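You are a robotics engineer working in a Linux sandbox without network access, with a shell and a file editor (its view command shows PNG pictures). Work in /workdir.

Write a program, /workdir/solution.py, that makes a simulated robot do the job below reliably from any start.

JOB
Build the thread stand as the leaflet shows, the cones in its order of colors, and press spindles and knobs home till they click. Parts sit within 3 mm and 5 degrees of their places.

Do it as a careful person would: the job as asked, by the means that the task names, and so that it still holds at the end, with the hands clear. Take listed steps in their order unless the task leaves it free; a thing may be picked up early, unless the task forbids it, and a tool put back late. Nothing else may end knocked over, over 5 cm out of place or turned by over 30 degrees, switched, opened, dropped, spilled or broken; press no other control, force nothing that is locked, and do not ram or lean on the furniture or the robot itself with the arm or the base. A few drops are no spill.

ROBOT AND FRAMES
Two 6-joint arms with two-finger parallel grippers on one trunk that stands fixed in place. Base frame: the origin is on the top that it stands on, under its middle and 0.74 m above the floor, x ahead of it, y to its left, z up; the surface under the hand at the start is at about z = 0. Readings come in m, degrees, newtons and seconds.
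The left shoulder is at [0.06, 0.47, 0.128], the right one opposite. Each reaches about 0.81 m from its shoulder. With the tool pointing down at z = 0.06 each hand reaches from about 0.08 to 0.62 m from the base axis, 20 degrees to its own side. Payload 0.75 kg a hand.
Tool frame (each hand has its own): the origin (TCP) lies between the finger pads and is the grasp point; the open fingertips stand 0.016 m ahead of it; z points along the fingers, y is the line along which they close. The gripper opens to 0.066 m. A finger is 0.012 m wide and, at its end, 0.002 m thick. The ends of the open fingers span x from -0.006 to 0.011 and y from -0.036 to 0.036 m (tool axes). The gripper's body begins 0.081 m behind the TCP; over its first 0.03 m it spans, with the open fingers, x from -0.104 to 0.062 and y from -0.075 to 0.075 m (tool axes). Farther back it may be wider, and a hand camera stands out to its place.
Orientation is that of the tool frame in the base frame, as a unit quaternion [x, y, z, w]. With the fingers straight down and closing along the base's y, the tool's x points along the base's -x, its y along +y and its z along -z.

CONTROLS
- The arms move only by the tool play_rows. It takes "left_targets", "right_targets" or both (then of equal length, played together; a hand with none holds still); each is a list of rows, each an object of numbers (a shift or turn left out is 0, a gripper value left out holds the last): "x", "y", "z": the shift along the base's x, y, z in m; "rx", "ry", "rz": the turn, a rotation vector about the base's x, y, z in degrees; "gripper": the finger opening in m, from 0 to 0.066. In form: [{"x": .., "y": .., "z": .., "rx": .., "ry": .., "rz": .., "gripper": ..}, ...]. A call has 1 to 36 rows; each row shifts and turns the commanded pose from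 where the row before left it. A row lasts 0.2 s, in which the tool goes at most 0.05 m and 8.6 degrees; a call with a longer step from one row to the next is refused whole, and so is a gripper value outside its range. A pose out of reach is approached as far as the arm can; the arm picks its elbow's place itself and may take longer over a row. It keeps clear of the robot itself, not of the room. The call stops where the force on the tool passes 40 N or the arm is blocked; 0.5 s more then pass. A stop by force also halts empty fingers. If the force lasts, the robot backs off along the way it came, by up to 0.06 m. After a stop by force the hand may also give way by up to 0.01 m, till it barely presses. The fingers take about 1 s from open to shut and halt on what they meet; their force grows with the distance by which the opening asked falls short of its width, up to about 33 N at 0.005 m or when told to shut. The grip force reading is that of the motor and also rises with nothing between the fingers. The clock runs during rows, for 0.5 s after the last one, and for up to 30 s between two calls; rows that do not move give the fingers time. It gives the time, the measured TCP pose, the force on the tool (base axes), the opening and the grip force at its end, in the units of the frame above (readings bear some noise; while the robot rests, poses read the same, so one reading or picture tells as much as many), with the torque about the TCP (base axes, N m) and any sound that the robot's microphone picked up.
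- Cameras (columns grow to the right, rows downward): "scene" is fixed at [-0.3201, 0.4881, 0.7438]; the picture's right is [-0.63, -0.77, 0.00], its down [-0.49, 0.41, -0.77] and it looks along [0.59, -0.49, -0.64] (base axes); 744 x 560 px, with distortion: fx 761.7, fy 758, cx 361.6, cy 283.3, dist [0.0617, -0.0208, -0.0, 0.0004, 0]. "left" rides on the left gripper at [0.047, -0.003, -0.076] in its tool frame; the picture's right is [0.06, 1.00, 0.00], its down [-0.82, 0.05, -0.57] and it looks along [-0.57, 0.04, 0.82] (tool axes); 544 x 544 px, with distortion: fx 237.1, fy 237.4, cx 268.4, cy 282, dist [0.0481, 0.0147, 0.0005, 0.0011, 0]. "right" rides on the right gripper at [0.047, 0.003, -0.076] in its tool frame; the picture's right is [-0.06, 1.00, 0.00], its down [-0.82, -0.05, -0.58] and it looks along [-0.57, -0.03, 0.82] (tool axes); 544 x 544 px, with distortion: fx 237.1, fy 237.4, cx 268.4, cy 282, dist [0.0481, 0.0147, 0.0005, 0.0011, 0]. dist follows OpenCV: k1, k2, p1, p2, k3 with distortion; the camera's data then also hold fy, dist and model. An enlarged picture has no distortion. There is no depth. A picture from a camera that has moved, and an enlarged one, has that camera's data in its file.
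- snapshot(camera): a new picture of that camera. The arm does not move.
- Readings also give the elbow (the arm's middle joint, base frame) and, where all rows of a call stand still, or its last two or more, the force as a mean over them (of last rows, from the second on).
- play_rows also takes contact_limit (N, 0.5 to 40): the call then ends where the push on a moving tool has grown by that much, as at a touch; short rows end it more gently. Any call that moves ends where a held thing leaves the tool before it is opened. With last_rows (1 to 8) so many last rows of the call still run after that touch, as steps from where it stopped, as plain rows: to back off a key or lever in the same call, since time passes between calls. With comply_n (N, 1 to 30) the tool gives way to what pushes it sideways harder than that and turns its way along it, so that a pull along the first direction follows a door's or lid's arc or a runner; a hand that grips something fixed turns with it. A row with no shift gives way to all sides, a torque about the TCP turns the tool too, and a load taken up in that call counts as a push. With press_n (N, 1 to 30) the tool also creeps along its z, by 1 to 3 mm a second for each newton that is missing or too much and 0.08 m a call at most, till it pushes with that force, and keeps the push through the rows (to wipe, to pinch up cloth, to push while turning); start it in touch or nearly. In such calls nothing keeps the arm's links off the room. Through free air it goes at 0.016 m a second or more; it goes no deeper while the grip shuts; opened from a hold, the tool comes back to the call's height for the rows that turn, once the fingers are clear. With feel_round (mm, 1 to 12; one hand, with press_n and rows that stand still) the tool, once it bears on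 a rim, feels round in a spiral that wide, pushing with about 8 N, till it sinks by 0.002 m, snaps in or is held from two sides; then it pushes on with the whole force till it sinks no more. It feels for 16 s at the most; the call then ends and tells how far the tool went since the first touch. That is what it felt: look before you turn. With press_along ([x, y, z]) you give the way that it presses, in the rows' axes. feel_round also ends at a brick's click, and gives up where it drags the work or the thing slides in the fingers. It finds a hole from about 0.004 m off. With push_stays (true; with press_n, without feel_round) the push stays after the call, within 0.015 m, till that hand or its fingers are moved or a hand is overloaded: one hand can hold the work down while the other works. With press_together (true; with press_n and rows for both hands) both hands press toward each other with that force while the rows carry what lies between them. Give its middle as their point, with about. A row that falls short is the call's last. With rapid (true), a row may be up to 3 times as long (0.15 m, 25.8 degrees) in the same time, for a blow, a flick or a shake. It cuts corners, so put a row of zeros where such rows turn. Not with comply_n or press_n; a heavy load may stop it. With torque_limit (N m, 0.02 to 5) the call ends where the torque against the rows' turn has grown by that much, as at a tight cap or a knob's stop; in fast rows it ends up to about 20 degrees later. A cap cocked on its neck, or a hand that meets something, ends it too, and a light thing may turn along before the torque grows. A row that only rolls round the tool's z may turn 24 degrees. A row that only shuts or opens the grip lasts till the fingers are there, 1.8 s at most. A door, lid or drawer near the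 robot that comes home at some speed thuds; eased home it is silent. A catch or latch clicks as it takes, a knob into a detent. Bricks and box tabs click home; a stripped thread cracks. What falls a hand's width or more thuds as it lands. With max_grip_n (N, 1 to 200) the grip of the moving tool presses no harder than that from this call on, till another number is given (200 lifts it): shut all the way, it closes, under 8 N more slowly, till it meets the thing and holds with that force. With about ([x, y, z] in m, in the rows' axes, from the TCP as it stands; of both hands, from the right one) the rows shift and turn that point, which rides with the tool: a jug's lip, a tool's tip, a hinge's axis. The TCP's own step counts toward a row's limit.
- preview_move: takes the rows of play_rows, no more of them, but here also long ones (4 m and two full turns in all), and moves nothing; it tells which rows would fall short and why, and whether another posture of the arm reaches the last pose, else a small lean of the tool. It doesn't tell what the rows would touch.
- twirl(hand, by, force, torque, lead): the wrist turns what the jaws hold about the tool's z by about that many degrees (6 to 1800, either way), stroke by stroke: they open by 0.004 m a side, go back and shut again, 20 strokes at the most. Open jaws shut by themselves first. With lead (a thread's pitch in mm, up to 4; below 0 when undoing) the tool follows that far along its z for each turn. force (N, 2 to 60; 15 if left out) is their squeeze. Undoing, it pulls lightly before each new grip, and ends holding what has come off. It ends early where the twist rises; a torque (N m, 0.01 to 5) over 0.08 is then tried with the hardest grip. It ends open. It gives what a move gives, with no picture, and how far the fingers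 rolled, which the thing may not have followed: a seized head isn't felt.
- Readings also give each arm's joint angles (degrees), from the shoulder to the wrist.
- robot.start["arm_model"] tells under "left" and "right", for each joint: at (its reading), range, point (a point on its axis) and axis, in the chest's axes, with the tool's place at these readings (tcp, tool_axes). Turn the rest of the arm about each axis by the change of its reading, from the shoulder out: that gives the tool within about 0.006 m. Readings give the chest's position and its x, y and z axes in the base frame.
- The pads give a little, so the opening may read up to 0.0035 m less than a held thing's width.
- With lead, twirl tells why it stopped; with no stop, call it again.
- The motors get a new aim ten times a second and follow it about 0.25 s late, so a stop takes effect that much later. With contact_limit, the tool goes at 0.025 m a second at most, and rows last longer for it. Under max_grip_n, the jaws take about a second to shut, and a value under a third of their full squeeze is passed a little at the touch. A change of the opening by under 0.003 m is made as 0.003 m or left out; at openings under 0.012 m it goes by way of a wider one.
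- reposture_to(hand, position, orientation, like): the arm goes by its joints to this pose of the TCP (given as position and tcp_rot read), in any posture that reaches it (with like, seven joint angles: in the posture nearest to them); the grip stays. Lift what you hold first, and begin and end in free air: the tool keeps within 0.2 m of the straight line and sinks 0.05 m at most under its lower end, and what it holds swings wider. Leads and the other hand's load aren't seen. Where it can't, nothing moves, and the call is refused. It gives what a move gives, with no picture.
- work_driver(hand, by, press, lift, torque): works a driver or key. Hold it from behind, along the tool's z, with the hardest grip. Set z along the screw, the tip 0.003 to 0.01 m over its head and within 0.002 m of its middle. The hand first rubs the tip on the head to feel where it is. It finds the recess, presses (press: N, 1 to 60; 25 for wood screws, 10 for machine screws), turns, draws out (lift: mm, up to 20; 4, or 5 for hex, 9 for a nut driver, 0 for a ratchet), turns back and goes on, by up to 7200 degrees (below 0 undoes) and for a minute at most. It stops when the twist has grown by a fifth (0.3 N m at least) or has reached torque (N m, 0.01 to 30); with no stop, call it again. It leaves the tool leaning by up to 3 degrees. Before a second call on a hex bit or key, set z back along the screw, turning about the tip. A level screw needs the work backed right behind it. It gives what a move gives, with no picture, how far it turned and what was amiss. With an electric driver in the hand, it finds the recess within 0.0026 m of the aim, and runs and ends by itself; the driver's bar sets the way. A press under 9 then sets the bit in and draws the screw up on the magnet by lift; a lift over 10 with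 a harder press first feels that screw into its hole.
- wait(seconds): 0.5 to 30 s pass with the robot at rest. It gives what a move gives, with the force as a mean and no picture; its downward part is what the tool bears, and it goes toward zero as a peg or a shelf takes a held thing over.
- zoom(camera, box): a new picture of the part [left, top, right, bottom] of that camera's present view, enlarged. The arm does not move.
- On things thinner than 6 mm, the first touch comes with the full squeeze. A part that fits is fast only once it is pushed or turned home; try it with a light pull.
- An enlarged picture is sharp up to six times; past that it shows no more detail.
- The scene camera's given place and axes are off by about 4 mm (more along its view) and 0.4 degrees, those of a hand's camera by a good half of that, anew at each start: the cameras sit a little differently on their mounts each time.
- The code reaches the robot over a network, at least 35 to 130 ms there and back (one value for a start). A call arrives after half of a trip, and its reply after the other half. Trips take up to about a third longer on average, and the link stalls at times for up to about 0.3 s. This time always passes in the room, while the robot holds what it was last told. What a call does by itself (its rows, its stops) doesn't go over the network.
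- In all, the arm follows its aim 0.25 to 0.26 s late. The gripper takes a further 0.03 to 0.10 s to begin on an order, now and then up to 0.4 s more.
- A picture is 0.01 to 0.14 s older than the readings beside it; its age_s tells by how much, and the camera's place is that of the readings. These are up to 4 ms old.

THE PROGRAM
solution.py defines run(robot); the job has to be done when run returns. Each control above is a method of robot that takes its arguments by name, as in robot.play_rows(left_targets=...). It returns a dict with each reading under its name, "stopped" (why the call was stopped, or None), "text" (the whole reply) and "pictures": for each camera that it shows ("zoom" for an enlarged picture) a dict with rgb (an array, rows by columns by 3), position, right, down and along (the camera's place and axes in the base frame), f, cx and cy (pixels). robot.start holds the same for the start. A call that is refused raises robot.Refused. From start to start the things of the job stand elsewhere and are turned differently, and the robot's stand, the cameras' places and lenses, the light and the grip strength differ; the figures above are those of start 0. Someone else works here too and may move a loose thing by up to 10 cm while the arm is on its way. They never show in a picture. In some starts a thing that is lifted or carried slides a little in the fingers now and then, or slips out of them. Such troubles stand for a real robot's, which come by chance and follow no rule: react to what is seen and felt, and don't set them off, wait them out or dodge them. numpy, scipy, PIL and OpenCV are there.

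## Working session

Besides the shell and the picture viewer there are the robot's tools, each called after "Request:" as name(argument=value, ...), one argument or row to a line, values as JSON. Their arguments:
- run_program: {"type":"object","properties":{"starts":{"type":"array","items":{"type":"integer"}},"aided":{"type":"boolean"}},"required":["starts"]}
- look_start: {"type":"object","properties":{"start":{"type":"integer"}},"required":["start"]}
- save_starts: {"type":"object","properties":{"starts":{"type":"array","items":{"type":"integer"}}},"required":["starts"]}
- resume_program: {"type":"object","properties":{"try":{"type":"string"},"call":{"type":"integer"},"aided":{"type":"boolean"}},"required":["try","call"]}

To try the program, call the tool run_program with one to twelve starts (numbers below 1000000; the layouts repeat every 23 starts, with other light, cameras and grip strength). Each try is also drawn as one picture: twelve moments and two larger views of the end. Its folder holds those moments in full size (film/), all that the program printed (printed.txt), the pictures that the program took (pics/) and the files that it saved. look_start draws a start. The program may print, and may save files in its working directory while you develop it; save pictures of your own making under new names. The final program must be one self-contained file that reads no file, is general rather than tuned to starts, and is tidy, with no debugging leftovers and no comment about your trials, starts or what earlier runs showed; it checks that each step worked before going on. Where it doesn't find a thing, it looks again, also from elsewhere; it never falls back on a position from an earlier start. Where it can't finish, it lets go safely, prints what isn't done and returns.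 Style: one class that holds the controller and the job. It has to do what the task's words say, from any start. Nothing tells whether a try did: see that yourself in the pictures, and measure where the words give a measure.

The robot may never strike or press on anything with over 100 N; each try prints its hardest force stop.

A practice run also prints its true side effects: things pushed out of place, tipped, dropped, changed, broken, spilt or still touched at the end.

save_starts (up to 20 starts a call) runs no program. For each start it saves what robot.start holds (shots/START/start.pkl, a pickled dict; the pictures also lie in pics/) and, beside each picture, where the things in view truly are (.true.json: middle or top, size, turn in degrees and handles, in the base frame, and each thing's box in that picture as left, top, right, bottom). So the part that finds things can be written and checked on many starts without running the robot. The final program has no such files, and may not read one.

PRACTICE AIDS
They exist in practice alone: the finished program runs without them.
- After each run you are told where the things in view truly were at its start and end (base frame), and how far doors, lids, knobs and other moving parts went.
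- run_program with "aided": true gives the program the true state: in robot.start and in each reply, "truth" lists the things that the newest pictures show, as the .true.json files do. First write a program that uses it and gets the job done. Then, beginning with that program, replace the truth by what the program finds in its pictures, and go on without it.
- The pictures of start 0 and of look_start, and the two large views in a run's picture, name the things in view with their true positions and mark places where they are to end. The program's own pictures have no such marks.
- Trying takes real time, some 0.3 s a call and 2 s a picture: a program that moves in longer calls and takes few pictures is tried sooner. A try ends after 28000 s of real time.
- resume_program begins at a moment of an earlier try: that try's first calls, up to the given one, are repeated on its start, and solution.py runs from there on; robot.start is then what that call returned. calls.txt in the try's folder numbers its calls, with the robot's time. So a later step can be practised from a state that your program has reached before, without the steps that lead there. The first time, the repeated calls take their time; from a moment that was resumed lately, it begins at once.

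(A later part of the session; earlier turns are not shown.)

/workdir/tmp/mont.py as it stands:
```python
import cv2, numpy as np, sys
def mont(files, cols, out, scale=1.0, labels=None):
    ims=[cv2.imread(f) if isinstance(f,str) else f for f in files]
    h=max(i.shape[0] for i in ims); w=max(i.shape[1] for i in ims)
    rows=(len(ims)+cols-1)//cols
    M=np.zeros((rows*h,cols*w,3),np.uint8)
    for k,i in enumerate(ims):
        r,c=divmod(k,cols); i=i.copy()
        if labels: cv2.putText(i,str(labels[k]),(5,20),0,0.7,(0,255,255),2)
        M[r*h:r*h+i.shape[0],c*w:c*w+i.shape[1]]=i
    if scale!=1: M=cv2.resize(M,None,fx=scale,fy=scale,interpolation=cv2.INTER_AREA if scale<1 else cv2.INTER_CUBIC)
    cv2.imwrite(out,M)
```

```bash
cd /workdir && cat src/75_handle.py src/80_job.py; cat exp/dev.py exp/j1.py build.sh
```

```text
    # ---- Measuring parts

    def close_up(self, hand, balls):
        return self.look(hand, np.concatenate([balls[:, :3] + balls[:, 3:] * way for way in np.r_[np.eye(3), -np.eye(3)]]))

    def measure(self, name, views, spread, pivot=(0, 0, 0), reach=0.004):
        """Fits a thing to the views near where the map has it, and notes the pose; tells whether it was found there."""
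        thing = self.things[name]
        fit = fit_pose(views, thing.kind, self.pose(name), spread, (reach, reach / 2, 0.001, 0.0005), pivot, self.screen(name))
        LOG("  measure", name, round(fit.share, 2), fit.count, (carry(fit.pose, pivot) - carry(self.pose(name), pivot)) * 1e3, np.degrees(fit.pose[:2, 2]), np.sqrt(np.diag(fit.cover))[:3] * 1e3)  # dev
        found = fit.share > 0.4 and fit.count > 20
        if found:
            self.note(name, fit.pose, thing.on)
        return found

    def locate(self, hand, name):
        """Measures where a part lies, from close by."""
        kind = self.things[name].kind
        tilt = 0.01 if kind in ("spindle", "post") else 0.003
        view = self.close_up(hand, self.balls([name]))
        return self.measure(name, [view], (0.004, 0.004, 0.0015, tilt, tilt, 0.03 * (kind == "bar")), GRIP[kind].heights[0] * UP, 0.005)

    def check_hold(self, hand):
        """Measures how the held part sits in the fingers, where it may have slid or swung."""
        name, width = self.held(hand), self.width(hand)
        thing, grip = self.things[name], GRIP[self.things[name].kind]
        pivot, best = carry(inverse(thing.local), TIP - grip.depth * UP), Record(share=0.0)
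        if width > 0.3 * grip.width:
            view = self.close_up(hand, self.balls([name]) + (0, 0, 0, 0.008))
            spread = (0.002, 0.0007, 0.003, 0.015, 0.05, 0.02 * (name == "bar"))
            squash = min(1.0, (width + 0.001) / grip.width) if grip.pinch else 1.0
            for swing, sink in sorted(product(np.arange(-8, 9) * 0.07, (0, 0.005, 0.01, -0.004)), key=lambda p: abs(p[0]) + 14 * abs(p[1])):
                T = view.tool @ thing.local @ frame(pivot - sink * UP, turn_y(swing)) @ frame(-pivot)
                fit = fit_pose([view], thing.kind, T, spread, (0.003, 0.0015, 0.0007, 0.0005), pivot, squash=squash)
                if fit.share > best.share + 0.05 and fit.count > 20:
                    best = fit
                if best.share > (0.65 if abs(swing) < 0.2 else 0.45):
                    break
            if best.share: LOG("  hold", name, round(best.share, 2), best.count, "moved", (inverse(view.tool) @ best.pose - thing.local)[:3, 3] * 1e3, np.degrees((inverse(view.tool) @ best.pose - thing.local)[:3, 2]), "w", round(self.width(hand) * 1e3, 1))  # dev
        if best.share < 0.3:
            thing.lost = True
            raise RuntimeError(f"the {name} is not seen in the fingers")
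        thing.local, thing.lost = inverse(view.tool) @ best.pose, False

    def measure_base(self, views, hole):
        """Measures the base afresh, true above all at that hole."""
        at = np.array([HOLE_X[hole], 0, 0])
        if not self.measure("base", views, (0.003, 0.003, 0.002, 0.003, 0.003, 0.01), at):
            self.things["base"].lost = True
            raise RuntimeError("the base is not where it was")
        R = turn_z(yaw_of(self.pose("base")))
        self.note("base", frame(carry(self.pose("base"), at) - R @ at, R))

    def rod_in(self, hole):
        return next((name for name, thing in self.things.items() if thing.kind in ("spindle", "post") and thing.hole == hole), None)

    def top(self, name):
        """The middle of a turned part's top, in its own frame."""
        return TURNED[self.things[name].kind].outline[-1][0] / 1000 * UP

    def find_mouth(self, hand, hole, wide):
        """Measures the point at which a part enters: the hole's mouth, or the top of the rod in it."""
        rod = self.rod_in(hole)
        mouth = carry(self.pose("base"), (HOLE_X[hole], 0, 0))
        view = self.close_up(hand, self.balls([rod]) + (0, 0, 0, 0.012) if rod else np.array([[*mouth, 0.03]]))
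        self.measure_base([wide, view], hole)
        if not rod:
            return carry(self.pose("base"), (HOLE_X[hole], 0, 0))
        self.measure(rod, [view], (0.0004, 0.0004, 0.0005, 0.012, 0.012, 0))
        return carry(self.pose(rod), self.top(rod))

    # ---- Handling parts

    def layout(self):
        return np.array([np.zeros(3) if thing.lost else self.pose(name)[:3, 3] for name, thing in self.things.items() if thing.on not in HANDS])

    def unmoved(self, layout):
        return np.abs(self.layout() - layout).max() < 0.006

    def pick(self, grasp):
        """Takes a part and lifts it; does nothing more once things turn out to have been moved."""
        hand, name, layout = grasp.hand, grasp.name, self.layout()
        thing, grip, planned = self.things[name], GRIP[self.things[name].kind], self.pose(name)
        LOG("pick", name, hand, "lean %.0f" % np.degrees(np.arccos(-grasp.hold[2, 2])), "cost %.1f" % grasp.total, "stop" if grasp.stop else "")  # dev

        def goal(back):
            if thing.kind == "bar":
                return self.pose(name) @ inverse(grasp.hold) @ frame((0, 0, -back))
            at = grip.heights[0] * UP
            return shifted(grasp.tool @ frame((0, 0, -back)), carry(self.pose(name), at) - carry(planned, at))

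        def still_there():
            found = self.locate(hand, name)
            thing.lost = not found
            self.notice([self.look(hand)])
            return found and self.unmoved(layout)

        self.park(HANDS[hand == "left"])
        self.travel(hand, grasp.watch, opening=grip.gape, rest=3)
        if not still_there():
            return
        if np.linalg.norm(goal(grasp.back)[:3, 3] - grasp.watch[:3, 3]) > 0.015:
            self.glide(hand, goal(grasp.back), 0.09, rest=2)
            if not still_there():
                return
        self.settle(hand, goal(grasp.back - 0.004), TIP, 0.0012)
        self.glide(hand, goal(0), 0.04)
        self.settle(hand, goal(0), TIP, 0.001, 4)
        LOG("  at grasp", self.miss(hand, goal(0), TIP) * 1e3)  # dev
        width = self.pinch(hand, grip.pinch) if grip.pinch else self.grip(hand, 0)
        LOG("  width", width * 1e3, self.state[hand + "_finger_force"])  # dev
        if not -0.005 < width - grip.width < 0.003:
            self.let_go(hand, grip.gape, grasp.back)
            raise RuntimeError(f"the fingers missed the {name}")
        hold = inverse(self.tool(hand)) @ self.pose(name)
        if thing.kind in TURNED:
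            hold = hold @ frame(R=turn_z(np.arctan2(-hold[1, 0], hold[1, 1])))
        hold[1, 3] -= carry(hold, (0, 0, carry(inverse(hold), TIP)[2]))[1]
        thing.on, thing.local = hand, hold
        self.glide(hand, shifted(self.tool(hand), 0.04 * UP), 0.04, rest=2)
        self.check_hold(hand)

    def let_go(self, hand, opening, back):
        self.grip(hand, min(opening, OPEN))
        self.glide(hand, self.tool(hand) @ frame((0, 0, -back)), 0.06, rest=1)

    def upright(self, hand, R):
        """The tool axes nearest to R in which the held part stands straight."""
        return turn(np.cross(R @ self.things[self.held(hand)].local[:3, 2], UP)) @ R

    def set_down(self, hand, pose):
        """Sets the held part down on the table."""
        name = self.held(hand)
        thing, setting = self.things[name], self.setting(hand, name, self.things[name].local, pose)
        LOG("set down", name, pose[:3, 3] * 1e3)  # dev
        if setting.tool is None:
            raise RuntimeError(f"no way to set the {name} down")
        self.travel(hand, shifted(setting.tool, CRUISE * UP), rest=2)
        layout = self.layout()
        self.notice([self.look(hand)])
        self.check_hold(hand)
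        setting = self.setting(hand, name, thing.local, pose)
        if setting.tool is not None and self.unmoved(layout):
            self.glide(hand, shifted(setting.tool, 0.008 * UP), 0.07)
            self.glide(hand, shifted(setting.tool, -0.002 * UP), 0.02, touching=True)
            back, at = self.backing(thing.kind, thing.local), self.pose(name)[:3, 3]
            LOG("  down at", at * 1e3)  # dev
            self.note(name, shifted(pose, (at - pose[:3, 3]) * (1, 1, 0)))
            self.let_go(hand, GRIP[thing.kind].width + 0.012, back)

    def mate(self, hand, hole, seating):
        """Brings the held part over its hole or rod, feels it in, lowers it and lets go."""
        name, layout = self.held(hand), self.layout()
        thing, seat = self.things[name], SEAT[self.things[name].kind]
        LOG("mate", name, hole, "cost %.1f" % seating.cost, seating.drop)  # dev
        self.travel(hand, seating.hover, rest=3)
        wide, planned = self.look(hand), thing.local
        self.notice([wide])
        self.check_hold(hand)
        if not self.unmoved(layout) or np.abs(thing.local - planned)[:3, 2:].max(0) @ (1, 12) > 0.12:
            return
        mouth, foot, R = self.find_mouth(hand, hole, wide), thing.local[:3, 3], self.upright(hand, seating.tool[:3, :3])

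        def at(height):
            return frame(mouth + height * UP - R @ foot, R)

        self.glide(hand, at(0.009), 0.04)
        for _ in range(2):
            trace = []  # dev
            for height in (0.0065, 0.004, 0.002):
                self.steer(hand, at(height), foot)
                trace.append(self.miss(hand, at(0), foot) * 1e3)  # dev
            self.settle(hand, at(0.002), foot, 0.0008)
            trace.append(self.miss(hand, at(0), foot) * 1e3)  # dev
            for height in (-0.002, -0.006):
                self.steer(hand, at(height), foot, touching=True)
                trace.append(self.miss(hand, at(0), foot) * 1e3)  # dev
            LOG("  try", *np.round(trace, 1))  # dev
            if self.miss(hand, at(0), foot)[2] < -0.0033:
                break
        else:
            self.glide(hand, at(0.02), 0.04)
            raise RuntimeError(f"the {name} did not go in")
        depth = seat.slide - seat.catch - seating.drop
        for _ in range(3):
            self.glide(hand, at(-depth - 0.001), 0.03, touching=True, rest=1)
            if self.miss(hand, at(-depth), foot)[2] < 0.002:
                break
        LOG("  lowered", self.miss(hand, at(-depth), foot) * 1e3, INFO(self, hand))  # dev
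        back = self.backing(thing.kind, thing.local)
        self.note(name, shifted(self.seat(thing.kind, hole), seat.catch * UP), "base")
        thing.hole = hole
        self.let_go(hand, GRIP[thing.kind].width + 0.012, back)
        self.check_seat(hand, name)

    def check_seat(self, hand, name):
        thing = self.things[name]
        tilt = 0.01 if thing.kind in ("spindle", "post") else 0.005
        self.measure(name, [self.close_up(hand, self.balls([name]))], (0.001, 0.001, 0.003, tilt, tilt, 0))

    def press(self, name):
        """Presses a part home with the tips of the shut fingers, harder and harder till it clicks."""
        top, stances = carry(self.pose(name), self.top(name)), []
        for hand in HANDS:
            frames = [frame(top - R @ TIP, R) for R in (tool_axes(heading) for heading in np.radians(np.arange(0, 360, 12)))]
            cost, T = self.stance(hand, frames, lambda T: [shifted(T, 0.03 * UP)], 0, [name])
            stances.append((cost + 10 * np.linalg.norm(top - self.arm[hand].shoulder), hand, T))
        cost, hand, T = min(stances, key=lambda stance: stance[0])
        if T is None:
            raise RuntimeError(f"no way to press the {name}")
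        LOG("press", name, hand, "cost %.1f" % cost)  # dev
        self.park(HANDS[hand == "left"])
        self.travel(hand, shifted(T, 0.03 * UP), opening=0, rest=3)
        wide = self.look(hand)
        view = self.close_up(hand, self.balls([name]) + (0, 0, 0, 0.01))
        self.measure_base([wide, view], self.things[name].hole)
        self.measure(name, [view], (0.001, 0.001, 0.0015, 0.012, 0.012, 0))
        goal = shifted(T, carry(self.pose(name), self.top(name)) - top)
        top, clicks = carry(goal, TIP), self.clicks
        self.glide(hand, shifted(goal, 0.008 * UP), 0.05)
        self.settle(hand, shifted(goal, 0.003 * UP), TIP, 0.0008)
        self.steer(hand, shifted(goal, -0.002 * UP), TIP, touching=True)
        for force in (12, 22, 28, 33, 38, 43, 48):
            stopped = self.drive(hand, [self.solve(hand, goal)], rest=1, push=(top, -force * UP))
            LOG("  push", force, self.miss(hand, goal, TIP) * 1e3, INFO(self, hand), self.clicks - clicks)  # dev
            if stopped or self.clicks > clicks or np.linalg.norm(self.miss(hand, goal, TIP)) > 0.008:
                break
        self.drive(hand, [self.solve(hand, goal)], touching=True)
        self.glide(hand, shifted(goal, 0.03 * UP), 0.05, rest=1)
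        if self.clicks > clicks:
            self.things[name].home = True
            self.note(name, shifted(self.pose(name), -SEAT[self.things[name].kind].catch * UP), "base")

    # ---- The job

    def candidates(self, kind, hole):
        """The parts that may still go to that hole."""
        return [name for name, thing in self.things.items()
                if thing.kind == kind and thing.hole is None and (kind != "cone" or thing.colour == self.order[hole - 1])]

    def part_at(self, kind, hole):
        return next((name for name, thing in self.things.items() if thing.kind == kind and thing.hole == hole), None)

    def advance(self, kind, hole):
        """Takes the next step toward having a part of that kind at the hole."""
        hand = next((hand for hand in HANDS if self.held(hand)), None)
        if hand:
            name = self.held(hand)
            seating = self.seating(hand, name, self.things[name].local, hole)
            if seating.cost < np.inf:
                return self.mate(hand, hole, seating)
            raise RuntimeError(f"no way to seat the {name}")
        self.search()
        plans = [self.plan(name, hole) for name in self.candidates(kind, hole) if not self.things[name].lost]
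        grasp = min(filter(None, plans), key=lambda grasp: grasp.total, default=None)
        if grasp is None:
            raise RuntimeError(f"no {kind} can be taken")
        self.pick(grasp)
        if grasp.stop and self.held(grasp.hand):
            self.set_down(grasp.hand, grasp.stop.pose)

    def insist(self, step, done, what):
        """Repeats a step till it is done, with other choices after each trouble."""
        self.unrest = 0.0
        for _ in range(12):
            if done():
                CHECKPOINT(self, what)  # dev
                return
            try:
                step()
            except RuntimeError as trouble:
                LOG("TROUBLE", trouble)  # dev
                self.unrest += 0.7
                self.recover()
        if not done():
            raise RuntimeError(f"could not {what}")

    def recover(self):
        for hand in HANDS:
            name = self.held(hand)
            if name and (self.things[name].lost or self.width(hand) < 0.3 * GRIP[self.things[name].kind].width):
                self.note(name, shifted(self.pose(name), -self.pose(name)[2, 3] * UP))
                self.things[name].lost = True

    def build(self):
        if self.things["rack"].lost:  # dev
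            self.find_base()
            self.calibrate()
            CHECKPOINT(self, "calibrated")  # dev
            self.survey()
        rising = np.argsort(carry(self.pose("base"), np.outer(HOLE_X, (1, 0, 0)))[:, 1])
        inner, ends = list(rising[1:5]), list(rising[::5])
        for kind, holes in (("spindle", inner), ("pad", inner[::-1]), ("cone", inner), ("post", ends), ("bar", [0]), ("knob", ends[::-1])):
            if kind == STOP_AT: return  # dev
            for hole in holes:
                self.insist(lambda: self.advance(kind, hole), lambda: self.part_at(kind, hole), f"put a {kind} in place")
            for name in [self.part_at(kind, hole) for hole in holes if SEAT[kind].catch]:
                self.insist(lambda: self.press(name), lambda: self.things[name].home, f"press the {name} home")


import pickle, time, os
np.set_printoptions(precision=2,suppress=True,linewidth=200)
def pack(v):
    d={k:x for k,x in vars(v).items() if k in ('camera','f','centre','pose','tool','read_joints')}
    d['png']=cv2.imencode('.png',v.colours.astype(np.uint8))[1].tobytes(); d['free']=cv2.imencode('.png',v.free)[1].tobytes()
    return d
def save_state(s,name):
    d={k:v for k,v in vars(s).items() if k not in('robot',)}
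    d['state']={k:v for k,v in s.state.items() if k!='pictures'}
    pickle.dump(d,open(name,'wb'))
def load_state(robot,path):
    s=ThreadStand.__new__(ThreadStand); vars(s).update(pickle.load(open(path,'rb'))); s.robot=robot; s.log=[]
    if not hasattr(s,'things'):
        s.things={name: Record(kind=kind, colour=colour, on=None, local=None, lost=True, hole=None, home=False) for name, kind, colour in THINGS}
        s.note('base',s.base); s.order=None; s.clicks=0; s.luck=np.random.default_rng(0); s.unrest=0
    return s
def resume(robot,run,name='state.pkl'):
    s=load_state(robot,f'/workdir/runs/{run}/{name}'); s.state=robot.start; s.views=[]
    for h,a in s.arm.items():
        if not hasattr(a,'command'): s.rebase(h)
    return s
def snap(s,cam,points=None,border=0.1):
    v=s.look(cam,points,border); s.views.append(pack(v)); pickle.dump(s.views,open('views.pkl','wb')); return v
def around(p,r,h=0): return [np.add(p,d) for d in ((r,0,0),(-r,0,0),(0,r,0),(0,-r,0),(r,0,h),(-r,0,h),(0,r,h),(0,-r,h))]
def info(s,h): 
    st=s.state
    return f"t{st['t']:.1f} p{s.tool(h)[:3,3]*1e3} F{np.array(st[h+'_ft_force'])} w{st[h+'_grip_width']*1e3:.1f} g{st[h+'_finger_force']} stop={st['stopped']}"
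def gauge(s,c):
    b=carry(s.base,(0,-.006,0)); a=np.arctan2(b[1],b[0])-np.arctan2(c[1],c[0])
    return lambda *p: turn_z(a)@np.array(p,float)
def fitpart(v,kind,T,spread,reaches=(0.004,0.002,0.001,0.0005),**k):
    return fit_pose(v if isinstance(v,list) else [v],lambda eye:turned_edges(kind,eye),T,spread,reaches,**k)
def extra(s):
    return [l for l in s.state['text'].split('\n') if not l.startswith(('left','right','chest','t:'))]
STOP_AT=None
DEV=Record(calls=0,t=0,file=None,views={},notes=[])
def LOG(*a):
    line=f"[{DEV.calls} {DEV.t:.0f}s] "+' '.join(map(str,a))
    if DEV.file: DEV.file.write(line+'\n'); DEV.file.flush()
    elif os.environ.get('V'): print(line)
    if a[0] in('TROUBLE','GONE','HEARD','STOPPED'): DEV.notes.append(line[:150])
def INFO(s,h):
    st=s.state
    return f"F{np.array(st[h+'_ft_force'])} w{st[h+'_grip_width']*1e3:.1f} stop={st['stopped']}"
def CHECKPOINT(s,what):
    if DEV.file and not os.path.exists(f'state_{DEV.calls}.pkl'):
        LOG('checkpoint',what); save_state(s,f'state_{DEV.calls}.pkl'); pickle.dump(DEV.views,open('meta.pkl','wb'))
class Counted:
    def __init__(s,robot): s.r=robot; s.start=robot.start; s.Refused=robot.Refused
    def __getattr__(s,k):
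        def call(**kw):
            DEV.calls+=1
            out=getattr(s.r,k)(**kw); DEV.t=out.get('t',DEV.t)
            for l in out['text'].splitlines():
                if l.startswith('heard') and 'snap' not in l: LOG('HEARD',l)
            if out.get('stopped'): LOG('STOPPED',out['stopped'])
            return out
        return call
def start_dev(robot,run=None,call=0):
    DEV.file=open('log.txt','w'); DEV.calls=call; robot=Counted(robot)
    mv=ThreadStand.make_view
    def make_view(s,camera,picture):
        v=mv(s,camera,picture)
        DEV.views[DEV.calls]=dict({k:x for k,x in vars(v).items() if k in ('camera','f','centre','pose','tool','read_joints')},
            free=cv2.imencode('.png',v.free)[1].tobytes(),things=pickle.dumps(s.things),state={k:x for k,x in s.state.items() if k not in('pictures','truth')})
        return v
    ThreadStand.make_view=make_view
    if run is None: return ThreadStand(robot)
    return resume(robot,run,f'state_{call}.pkl' if os.path.exists(f'/workdir/runs/{run}/state_{call}.pkl') else 'state.pkl')
def finish_dev(s,job):
    import traceback
    t=time.process_time()
    try: job(); msg='finished'
    except RuntimeError as e: msg='GAVE UP: '+str(e)
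    except Exception: msg=traceback.format_exc()[-500:]
    LOG(msg); CHECKPOINT(s,'end'); pickle.dump(DEV.views,open('meta.pkl','wb'))
    print('\n'.join(DEV.notes[:8])); print(msg,f'calls {DEV.calls} cpu {time.process_time()-t:.0f}')
STOP_AT='bar'
def run(robot):
    s=start_dev(robot,'030_start0',228)
    finish_dev(s,s.build)
#!/bin/bash
cd /workdir
if [ -n "$1" ]; then cat $(ls src/*.py | grep -v 99_) exp/dev.py "$@" > solution.py; else cat src/*.py | grep -v '# dev$' > solution.py; fi
python3 -m py_compile solution.py && wc -l solution.py
```

View /workdir/start0/pics/000_scene.png

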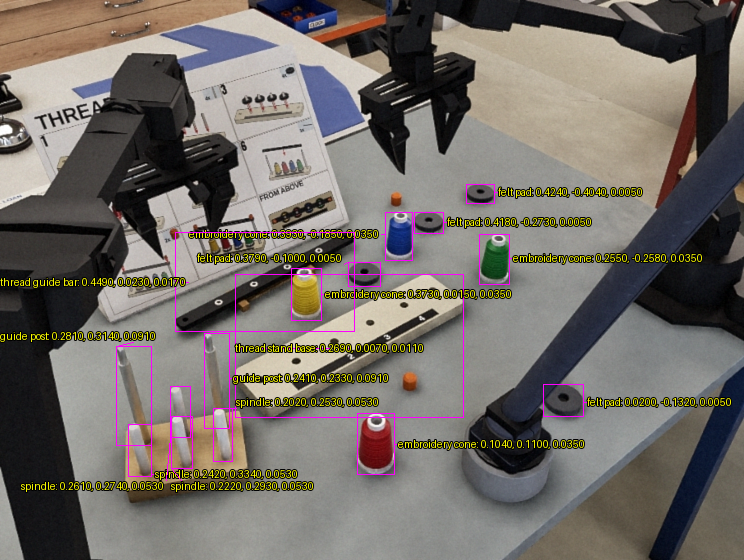

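```bash
cd /workdir && ls runs | tail -30 && ls runs/035_start0 && cat tmp/off.py && cat tmp/ov.py && cat tmp/ed.py && cat tmp/planall.py
```

```text
026_start1
026_start10
026_start11
026_start2
026_start3
026_start4
026_start5
026_start6
026_start7
026_start8
026_start9
027_start12
027_start13
027_start14
027_start15
027_start16
027_start17
027_start18
027_start19
027_start20
027_start21
027_start22
028_start0
029_start0
030_start0
031_start0
032_start0
033_start0
034_start0
035_start0
calls.txt
film
film.png
log.txt
meta.pkl
pics
printed.txt
solution.py
state_228.pkl
state_260.pkl
state_290.pkl
state_320.pkl
state_353.pkl
state_375.pkl
state_404.pkl
state_432.pkl
state_455.pkl
state_569.pkl
state_594.pkl
import sys,pickle,glob,json,re,os; sys.path.insert(0,'/workdir/tmp')
import numpy as np
exec(''.join(open(f).read() for f in sorted(glob.glob('/workdir/src/[0-8]*.py'))))
exec(open('/workdir/exp/dev.py').read())
from truth import truth
from mont import mont
np.set_printoptions(precision=2,suppress=True,linewidth=200)
def loadpic(path):
    j=json.load(open(path[:-4]+'.json')); j={k:(np.array(v,float) if isinstance(v,list) else v) for k,v in j.items()}
    j['rgb']=cv2.imread(path)[:,:,::-1].copy(); return j
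class Fake:
    Refused=Exception
    def __init__(s,st): s.start=pickle.load(open(f'/workdir/shots/{st%23}/start.pkl','rb'))
def unpack(d):
    rgb=cv2.imdecode(np.frombuffer(d['png'],np.uint8),1)
    v=new_view(rgb); v.rgb=rgb; vars(v).update({k:x for k,x in d.items() if k not in('png','free')})
    v.free&=cv2.imdecode(np.frombuffer(d['free'],np.uint8),0)
    return v
def draw(v,T,edges,im=None,col=(255,0,0)):
    im=v.colours.astype(np.uint8) if im is None else im
    if isinstance(edges,str): edges=model_edges(edges,carry(inverse(T),v.pose[:3,3]))
    for p in project(v,carry(T,edges[:,:3])):
        if np.abs(p).max()<2000: cv2.circle(im,(int(p[0]*16),int(p[1]*16)),12,col,-1,cv2.LINE_AA,4)
    return im
def views_of(run,name='views.pkl'): return [unpack(d) for d in pickle.load(open(f'/workdir/runs/{run}/{name}','rb'))]
def show(ims,cols,scale=1,out='/workdir/tmp/m.png'):
    ims=[cv2.resize(np.ascontiguousarray(i[:,:,::-1] if i.ndim==3 else np.dstack([i]*3)).astype(np.uint8),None,fx=scale,fy=scale,interpolation=cv2.INTER_AREA if scale<1 else cv2.INTER_CUBIC) for i in ims]
    h=max(i.shape[0] for i in ims); w=max(i.shape[1] for i in ims); rows=-(-len(ims)//cols)
    M=np.zeros((rows*h,cols*w,3),np.uint8)
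    for k,i in enumerate(ims):
        cv2.putText(i,str(k),(3,14),0,0.5,(0,255,255),1); M[k//cols*h:k//cols*h+i.shape[0],k%cols*w:k%cols*w+i.shape[1]]=i
    cv2.imwrite(out,M)
def RUN(i): return f"{'026' if i<12 else '027'}_start{i}"
def state_of(run,name='state.pkl'):
    return load_state(None,f'/workdir/runs/{run}/{name}')
def truth_in(s,i):
    tr=truth(i%23); c=[t for t in tr if 'base' in t['name']][0]['centre']
    b=carry(s.pose('base'),(0,-.006,0)); a=np.arctan2(b[1],b[0])-np.arctan2(c[1],c[0])
    out=[]
    for t in tr:
        k={'thread stand base':'base','felt pad':'pad','embroidery cone':'cone','thread guide bar':'bar','guide post':'post','spindle':'spindle','post knob':'knob','parts block':'rack'}.get(t['name'],t['name'])
        p=turn_z(a)@t['centre']; p[2]=t['foot_top_z'][0]
        out.append((k,frame(p,turn_z(np.radians(t['yaw'])+a))))
    return out
def run_view(run,call):
    M=pickle.load(open(f'/workdir/runs/{run}/meta.pkl','rb')); m=M[call]
    files=sorted(glob.glob(f'/workdir/runs/{run}/pics/*_zoom.png'),key=lambda f:int(os.path.basename(f).split('_')[0]))
    files=files[-len(M):]
    rgb=cv2.imread(files[list(M).index(call)])[:,:,::-1].copy()
    v=new_view(rgb); v.rgb=rgb; vars(v).update({k:x for k,x in m.items() if k not in('free','things')})
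    v.free&=cv2.imdecode(np.frombuffer(m['free'],np.uint8),0); v.things=pickle.loads(m['things'])
    return v
def state_at(run,call):
    v=run_view(run,call); f=sorted(glob.glob(f'/workdir/runs/{run}/state_*.pkl'),key=lambda f:int(f.split('_')[-1][:-4]))[-1]
    s=load_state(None,f); s.things=v.things; s.state=v.state
    return s,v
def overlay(run,call,names=None):
    s,v=state_at(run,call); im=v.rgb.copy()
    for n,t in s.things.items():
        if t.local is not None and n!='rest' and (names is None or n in names):
            T=s.pose(n); e=model_edges(t.kind,carry(inverse(T),v.pose[:3,3])); e=e[in_sight(v,carry(T,e[:,:3]),s.screen(n))]
            if len(e): draw(v,T,e,im)
    return im
exec(open('/workdir/tmp/off.py').read())
run=sys.argv[1]; calls=[a for a in sys.argv[2:]]
ims=[run_view(run,int(c[:-1])).rgb if c.endswith('r') else overlay(run,int(c)) for c in calls]
n=len(ims); show(ims,min(n,3) if n!=4 else 2,1 if n<=6 else 0.75)
def sub(f,a,b,n=1):
    f='/workdir/'+f; s=open(f).read(); assert a in s,(f,a); open(f,'w').write(s.replace(a,b,n))
def between(f,a,b,new):
    f='/workdir/'+f; s=open(f).read(); i=s.index(a); j=s.index(b,i) if b else len(s); open(f,'w').write(s[:i]+new+s[j:])
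exec(open('/workdir/tmp/off.py').read())
import time
def desc(s,p,hole):
    if p is None: return 'NONE'
    lean=np.degrees(np.arccos(-p.hold[2,2]))
    d=s.seating(p.hand,p.name,p.hold,hole) if p.stop is None else None
    return f"{p.hand[0].upper()}{lean:.0f}{'>' if p.stop else ''}{'d%.0f'%(d.drop*1e3) if d and d.drop else ''}:{p.total:.0f}"
for i in map(int,sys.argv[1:]):
    vs=views_of(RUN(i))[:10]; s=state_of(RUN(i)); s.notice(vs); t=time.time(); tr=truth_in(s,i)
    bad=[n for n,th in s.things.items() if th.kind=='spindle' and min([np.linalg.norm((T-s.pose(n))[:2,3]) for k,T in tr if k=='spindle'])>.015]
    out=[]
    y=carry(s.pose('base'),np.c_[HOLE_X,np.zeros((6,2))])[:,1]
    inner=sorted(range(1,5),key=lambda k:y[k]); ends=sorted((0,5),key=lambda k:y[k])
    for kind,holes in (('spindle',inner),('pad',inner[::-1]),('cone',inner),('post',ends),('bar',[0]),('knob',ends[::-1])):
        out.append('|')
        for hole in holes:
            names=[n for n,th in s.things.items() if th.kind==kind and not (th.hole is not None) and not th.lost and (kind!='cone' or th.colour==s.order[hole-1])]
            if not names: continue
            plans=[p for p in (s.plan(n,hole) for n in names) if p]
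            p=min(plans,key=lambda p:p.total,default=None); out.append(desc(s,p,hole)); n=p.name if p else names[0]
            s.note(n,s.seat(kind,hole),'base'); s.things[n].hole=hole
    print(i,'%.0fs'%(time.time()-t),bad,' '.join(out),flush=True)
```

View /workdir/runs/035_start0/film.png

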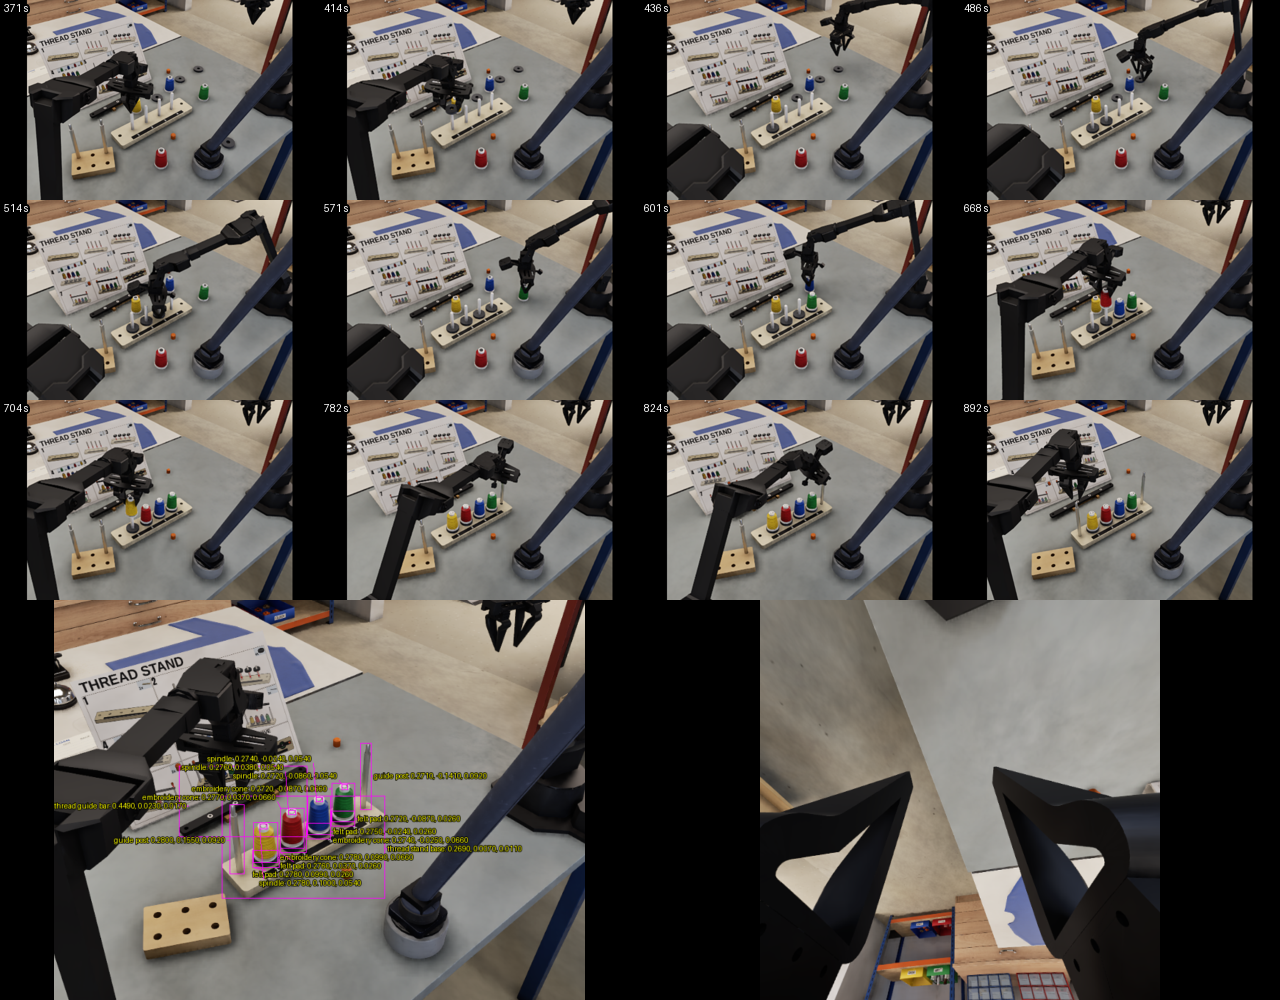

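```bash
cd /workdir && sed -n '/^\[455/,$p' runs/035_start0/log.txt | cut -c1-200 | head -90
```

```text
[455 711s]   measure yellow cone 0.9 182 [ 0.19 -0.64  0.13] [-0.13  0.07] [0.06 0.05 0.12]
[455 711s] checkpoint put a cone in place
[455 711s] pick post 1 left lean 38 cost 3.7 
[457 717s]   measure post 1 0.69 109 [ 0.32  0.53 -0.01] [ 0.18 -0.12] [0.22 0.22 0.09]
[465 727s]   at grasp [0.24 0.34 0.99]
[466 728s]   width 10.4 33.2
[468 731s]   hold post 1 0.77 105 moved [-0.38 -0.64 -1.06] [ 0.61  0.28 -0.48] w 10.4
[468 731s] mate post 1 5 cost 0.2 0
[471 739s]   hold post 1 0.68 93 moved [ 0.   -0.38 -0.62] [-0.48  0.21  0.38] w 10.4
[472 739s]   measure base 1.0 30 [-0.02 -0.55 -0.52] [-0. -0.] [0.25 0.19 0.53]
[488 759s]   try [0.6 0.3 7.2] [-0.3 -0.6  5.7] [0.8 0.4 1.8] [-0.9 -0.7  2.2] [ 0.1 -0.5 -0. ] [ 0.3 -1.6 -0.8]
[494 766s]   try [0.1 0.9 1.7] [0.  1.3 0.7] [ 0.5 -0.7  4.1] [0.8 0.2 1.5] [-0.1  0.4 -1.1] [-0.2 -0.1 -3. ]
[495 768s] TROUBLE the post 1 did not go in
[495 768s] mate post 1 5 cost 0.2 0
[498 770s]   hold post 1 0.72 99 moved [ 1.39 -0.45 -0.79] [-0.45  0.23  0.36] w 10.4
[499 770s]   measure base 0.96 25 [ 0.03 -0.35  0.07] [-0.  0.] [0.94 0.77 1.83]
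[505 778s]   try [-0.3 -0.5  6.9] [-0.1 -0.1  2.7] [0.6 0.1 2.2] [0.6 0.1 2.2] [ 1.1 -1.5  0.1] [ 2.5 -2.9  0. ]
[512 787s]   try [-1.2  0.2  4.2] [0.3 0.5 4.6] [1.3 0.  3.5] [-0.4  0.1  2.6] [ 0.  -0.9  2.3] [ 1.8 -3.3  0.2]
[513 788s] TROUBLE the post 1 did not go in
[513 788s] mate post 1 5 cost 0.3 0
[516 791s]   hold post 1 0.69 94 moved [ 1.09 -0.01 -0.84] [-0.52  0.    0.42] w 10.4
[517 791s]   measure base 0.83 20 [-0.    0.04 -0.02] [-0.  0.] [0.93 0.77 1.83]
[517 791s] TROUBLE the base is not where it was
[517 791s] mate post 1 5 cost 0.3 0
[520 794s]   hold post 1 0.65 89 moved [-0.26 -0.08 -1.9 ] [-0.37  0.06  0.31] w 10.4
[521 794s]   measure base 1.0 26 [-0.25  0.28 -0.12] [-0. -0.] [1.   0.62 1.84]
[529 805s]   try [-1.5  1.   3.1] [0.7 0.5 2.9] [-1.   0.5  1.8] [-0.6 -0.1  2.4] [ 0.5 -2.3  1.7] [ 1.3 -2.4  1.8]
[534 811s]   try [ 1.1 -1.1  7.6] [ 2.4 -0.7  9.8] [ 0.4 -0.4  1.6] [ 0.4 -0.4  1.6] [ 0.1 -1.1  2.9] [ 0.1 -3.4  1.9]
[535 813s] TROUBLE the post 1 did not go in
[535 813s] mate post 1 5 cost 0.5 0
[538 817s]   hold post 1 0.66 91 moved [0.79 0.03 1.16] [-0.18 -0.03  0.15] w 10.4
[539 817s]   measure base 1.0 28 [-0.01 -0.2   0.04] [ 0. -0.] [1.05 3.   1.87]
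[545 825s]   try [-2.2  1.5  3.5] [-0.7 -1.5  5.2] [-0.   0.2  2.1] [-0.   0.2  2.1] [ 0.  -0.4  0.2] [-0.7 -0.9 -0.9]
[552 833s]   try [ 0.3 -0.7  6.8] [ 0.2 -1.4  5.8] [1.2 0.4 3.3] [0.1 0.6 3. ] [ 1.1 -1.7  0.4] [ 1.1 -3.5  0.4]
[553 835s] TROUBLE the post 1 did not go in
[553 835s] mate post 1 5 cost 0.8 0
[556 840s]   hold post 1 0.79 109 moved [ 4.1   0.52 -1.78] [-0.86 -0.31  0.74] w 10.4
[557 840s]   measure base 1.0 24 [ 0.21  0.5  -0.03] [-0.  0.] [0.74 1.08 1.8 ]
[563 848s]   try [1.4 0.3 4.5] [0.6 0.4 4.3] [-0.2 -0.2  2. ] [-0.2 -0.2  2. ] [ 0.5 -0.9  1.6] [-0.5  0.3 -3.8]
[566 853s]   lowered [ 0.11 -0.84  4.97] F[-0.3 -4.9  3.1] w10.4 stop=None
[569 857s]   measure post 1 0.58 93 [0.07 0.02 1.07] [ 0.01 -0.08] [0.46 0.52 0.08]
[569 857s] checkpoint put a post in place
[569 857s] pick post 2 left lean 0 cost 0.0 
[571 862s]   measure post 2 0.75 117 [-0.54  0.9   0.81] [-0.15  0.03] [0.13 0.12 0.56]
[575 868s]   at grasp [ 0.54 -0.26  0.59]
[576 869s]   width 10.7 33.2
[578 871s]   hold post 2 0.68 87 moved [ 0.74  0.56 -0.87] [ 0.22 -0.23  0.  ] w 10.7
[578 871s] mate post 2 0 cost 0.0 0
[581 876s]   hold post 2 0.62 80 moved [ 0.03 -0.26 -0.15] [ 0.04  0.11 -0.  ] w 10.7
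[582 876s]   measure base 0.99 187 [-0.07  0.11  1.74] [ 0.01 -0.01] [0.04 0.05 0.28]
[590 886s]   try [ 0.1 -0.7  6.2] [-1.1 -0.6  4.4] [ 0.8 -0.2  1.5] [0.  0.7 1.6] [ 0.9 -0.4 -2.1] [ 0.3 -0.7 -5.2]
[591 888s]   lowered [ 1.2  -1.05  1.23] F[ 1.4 -2.3  8.6] w10.7 stop=None
[594 892s]   measure post 2 0.77 122 [-0.03 -0.31  0.49] [-0.12  0.05] [0.33 0.27 0.59]
[594 892s] checkpoint put a post in place
[594 892s] finished
```

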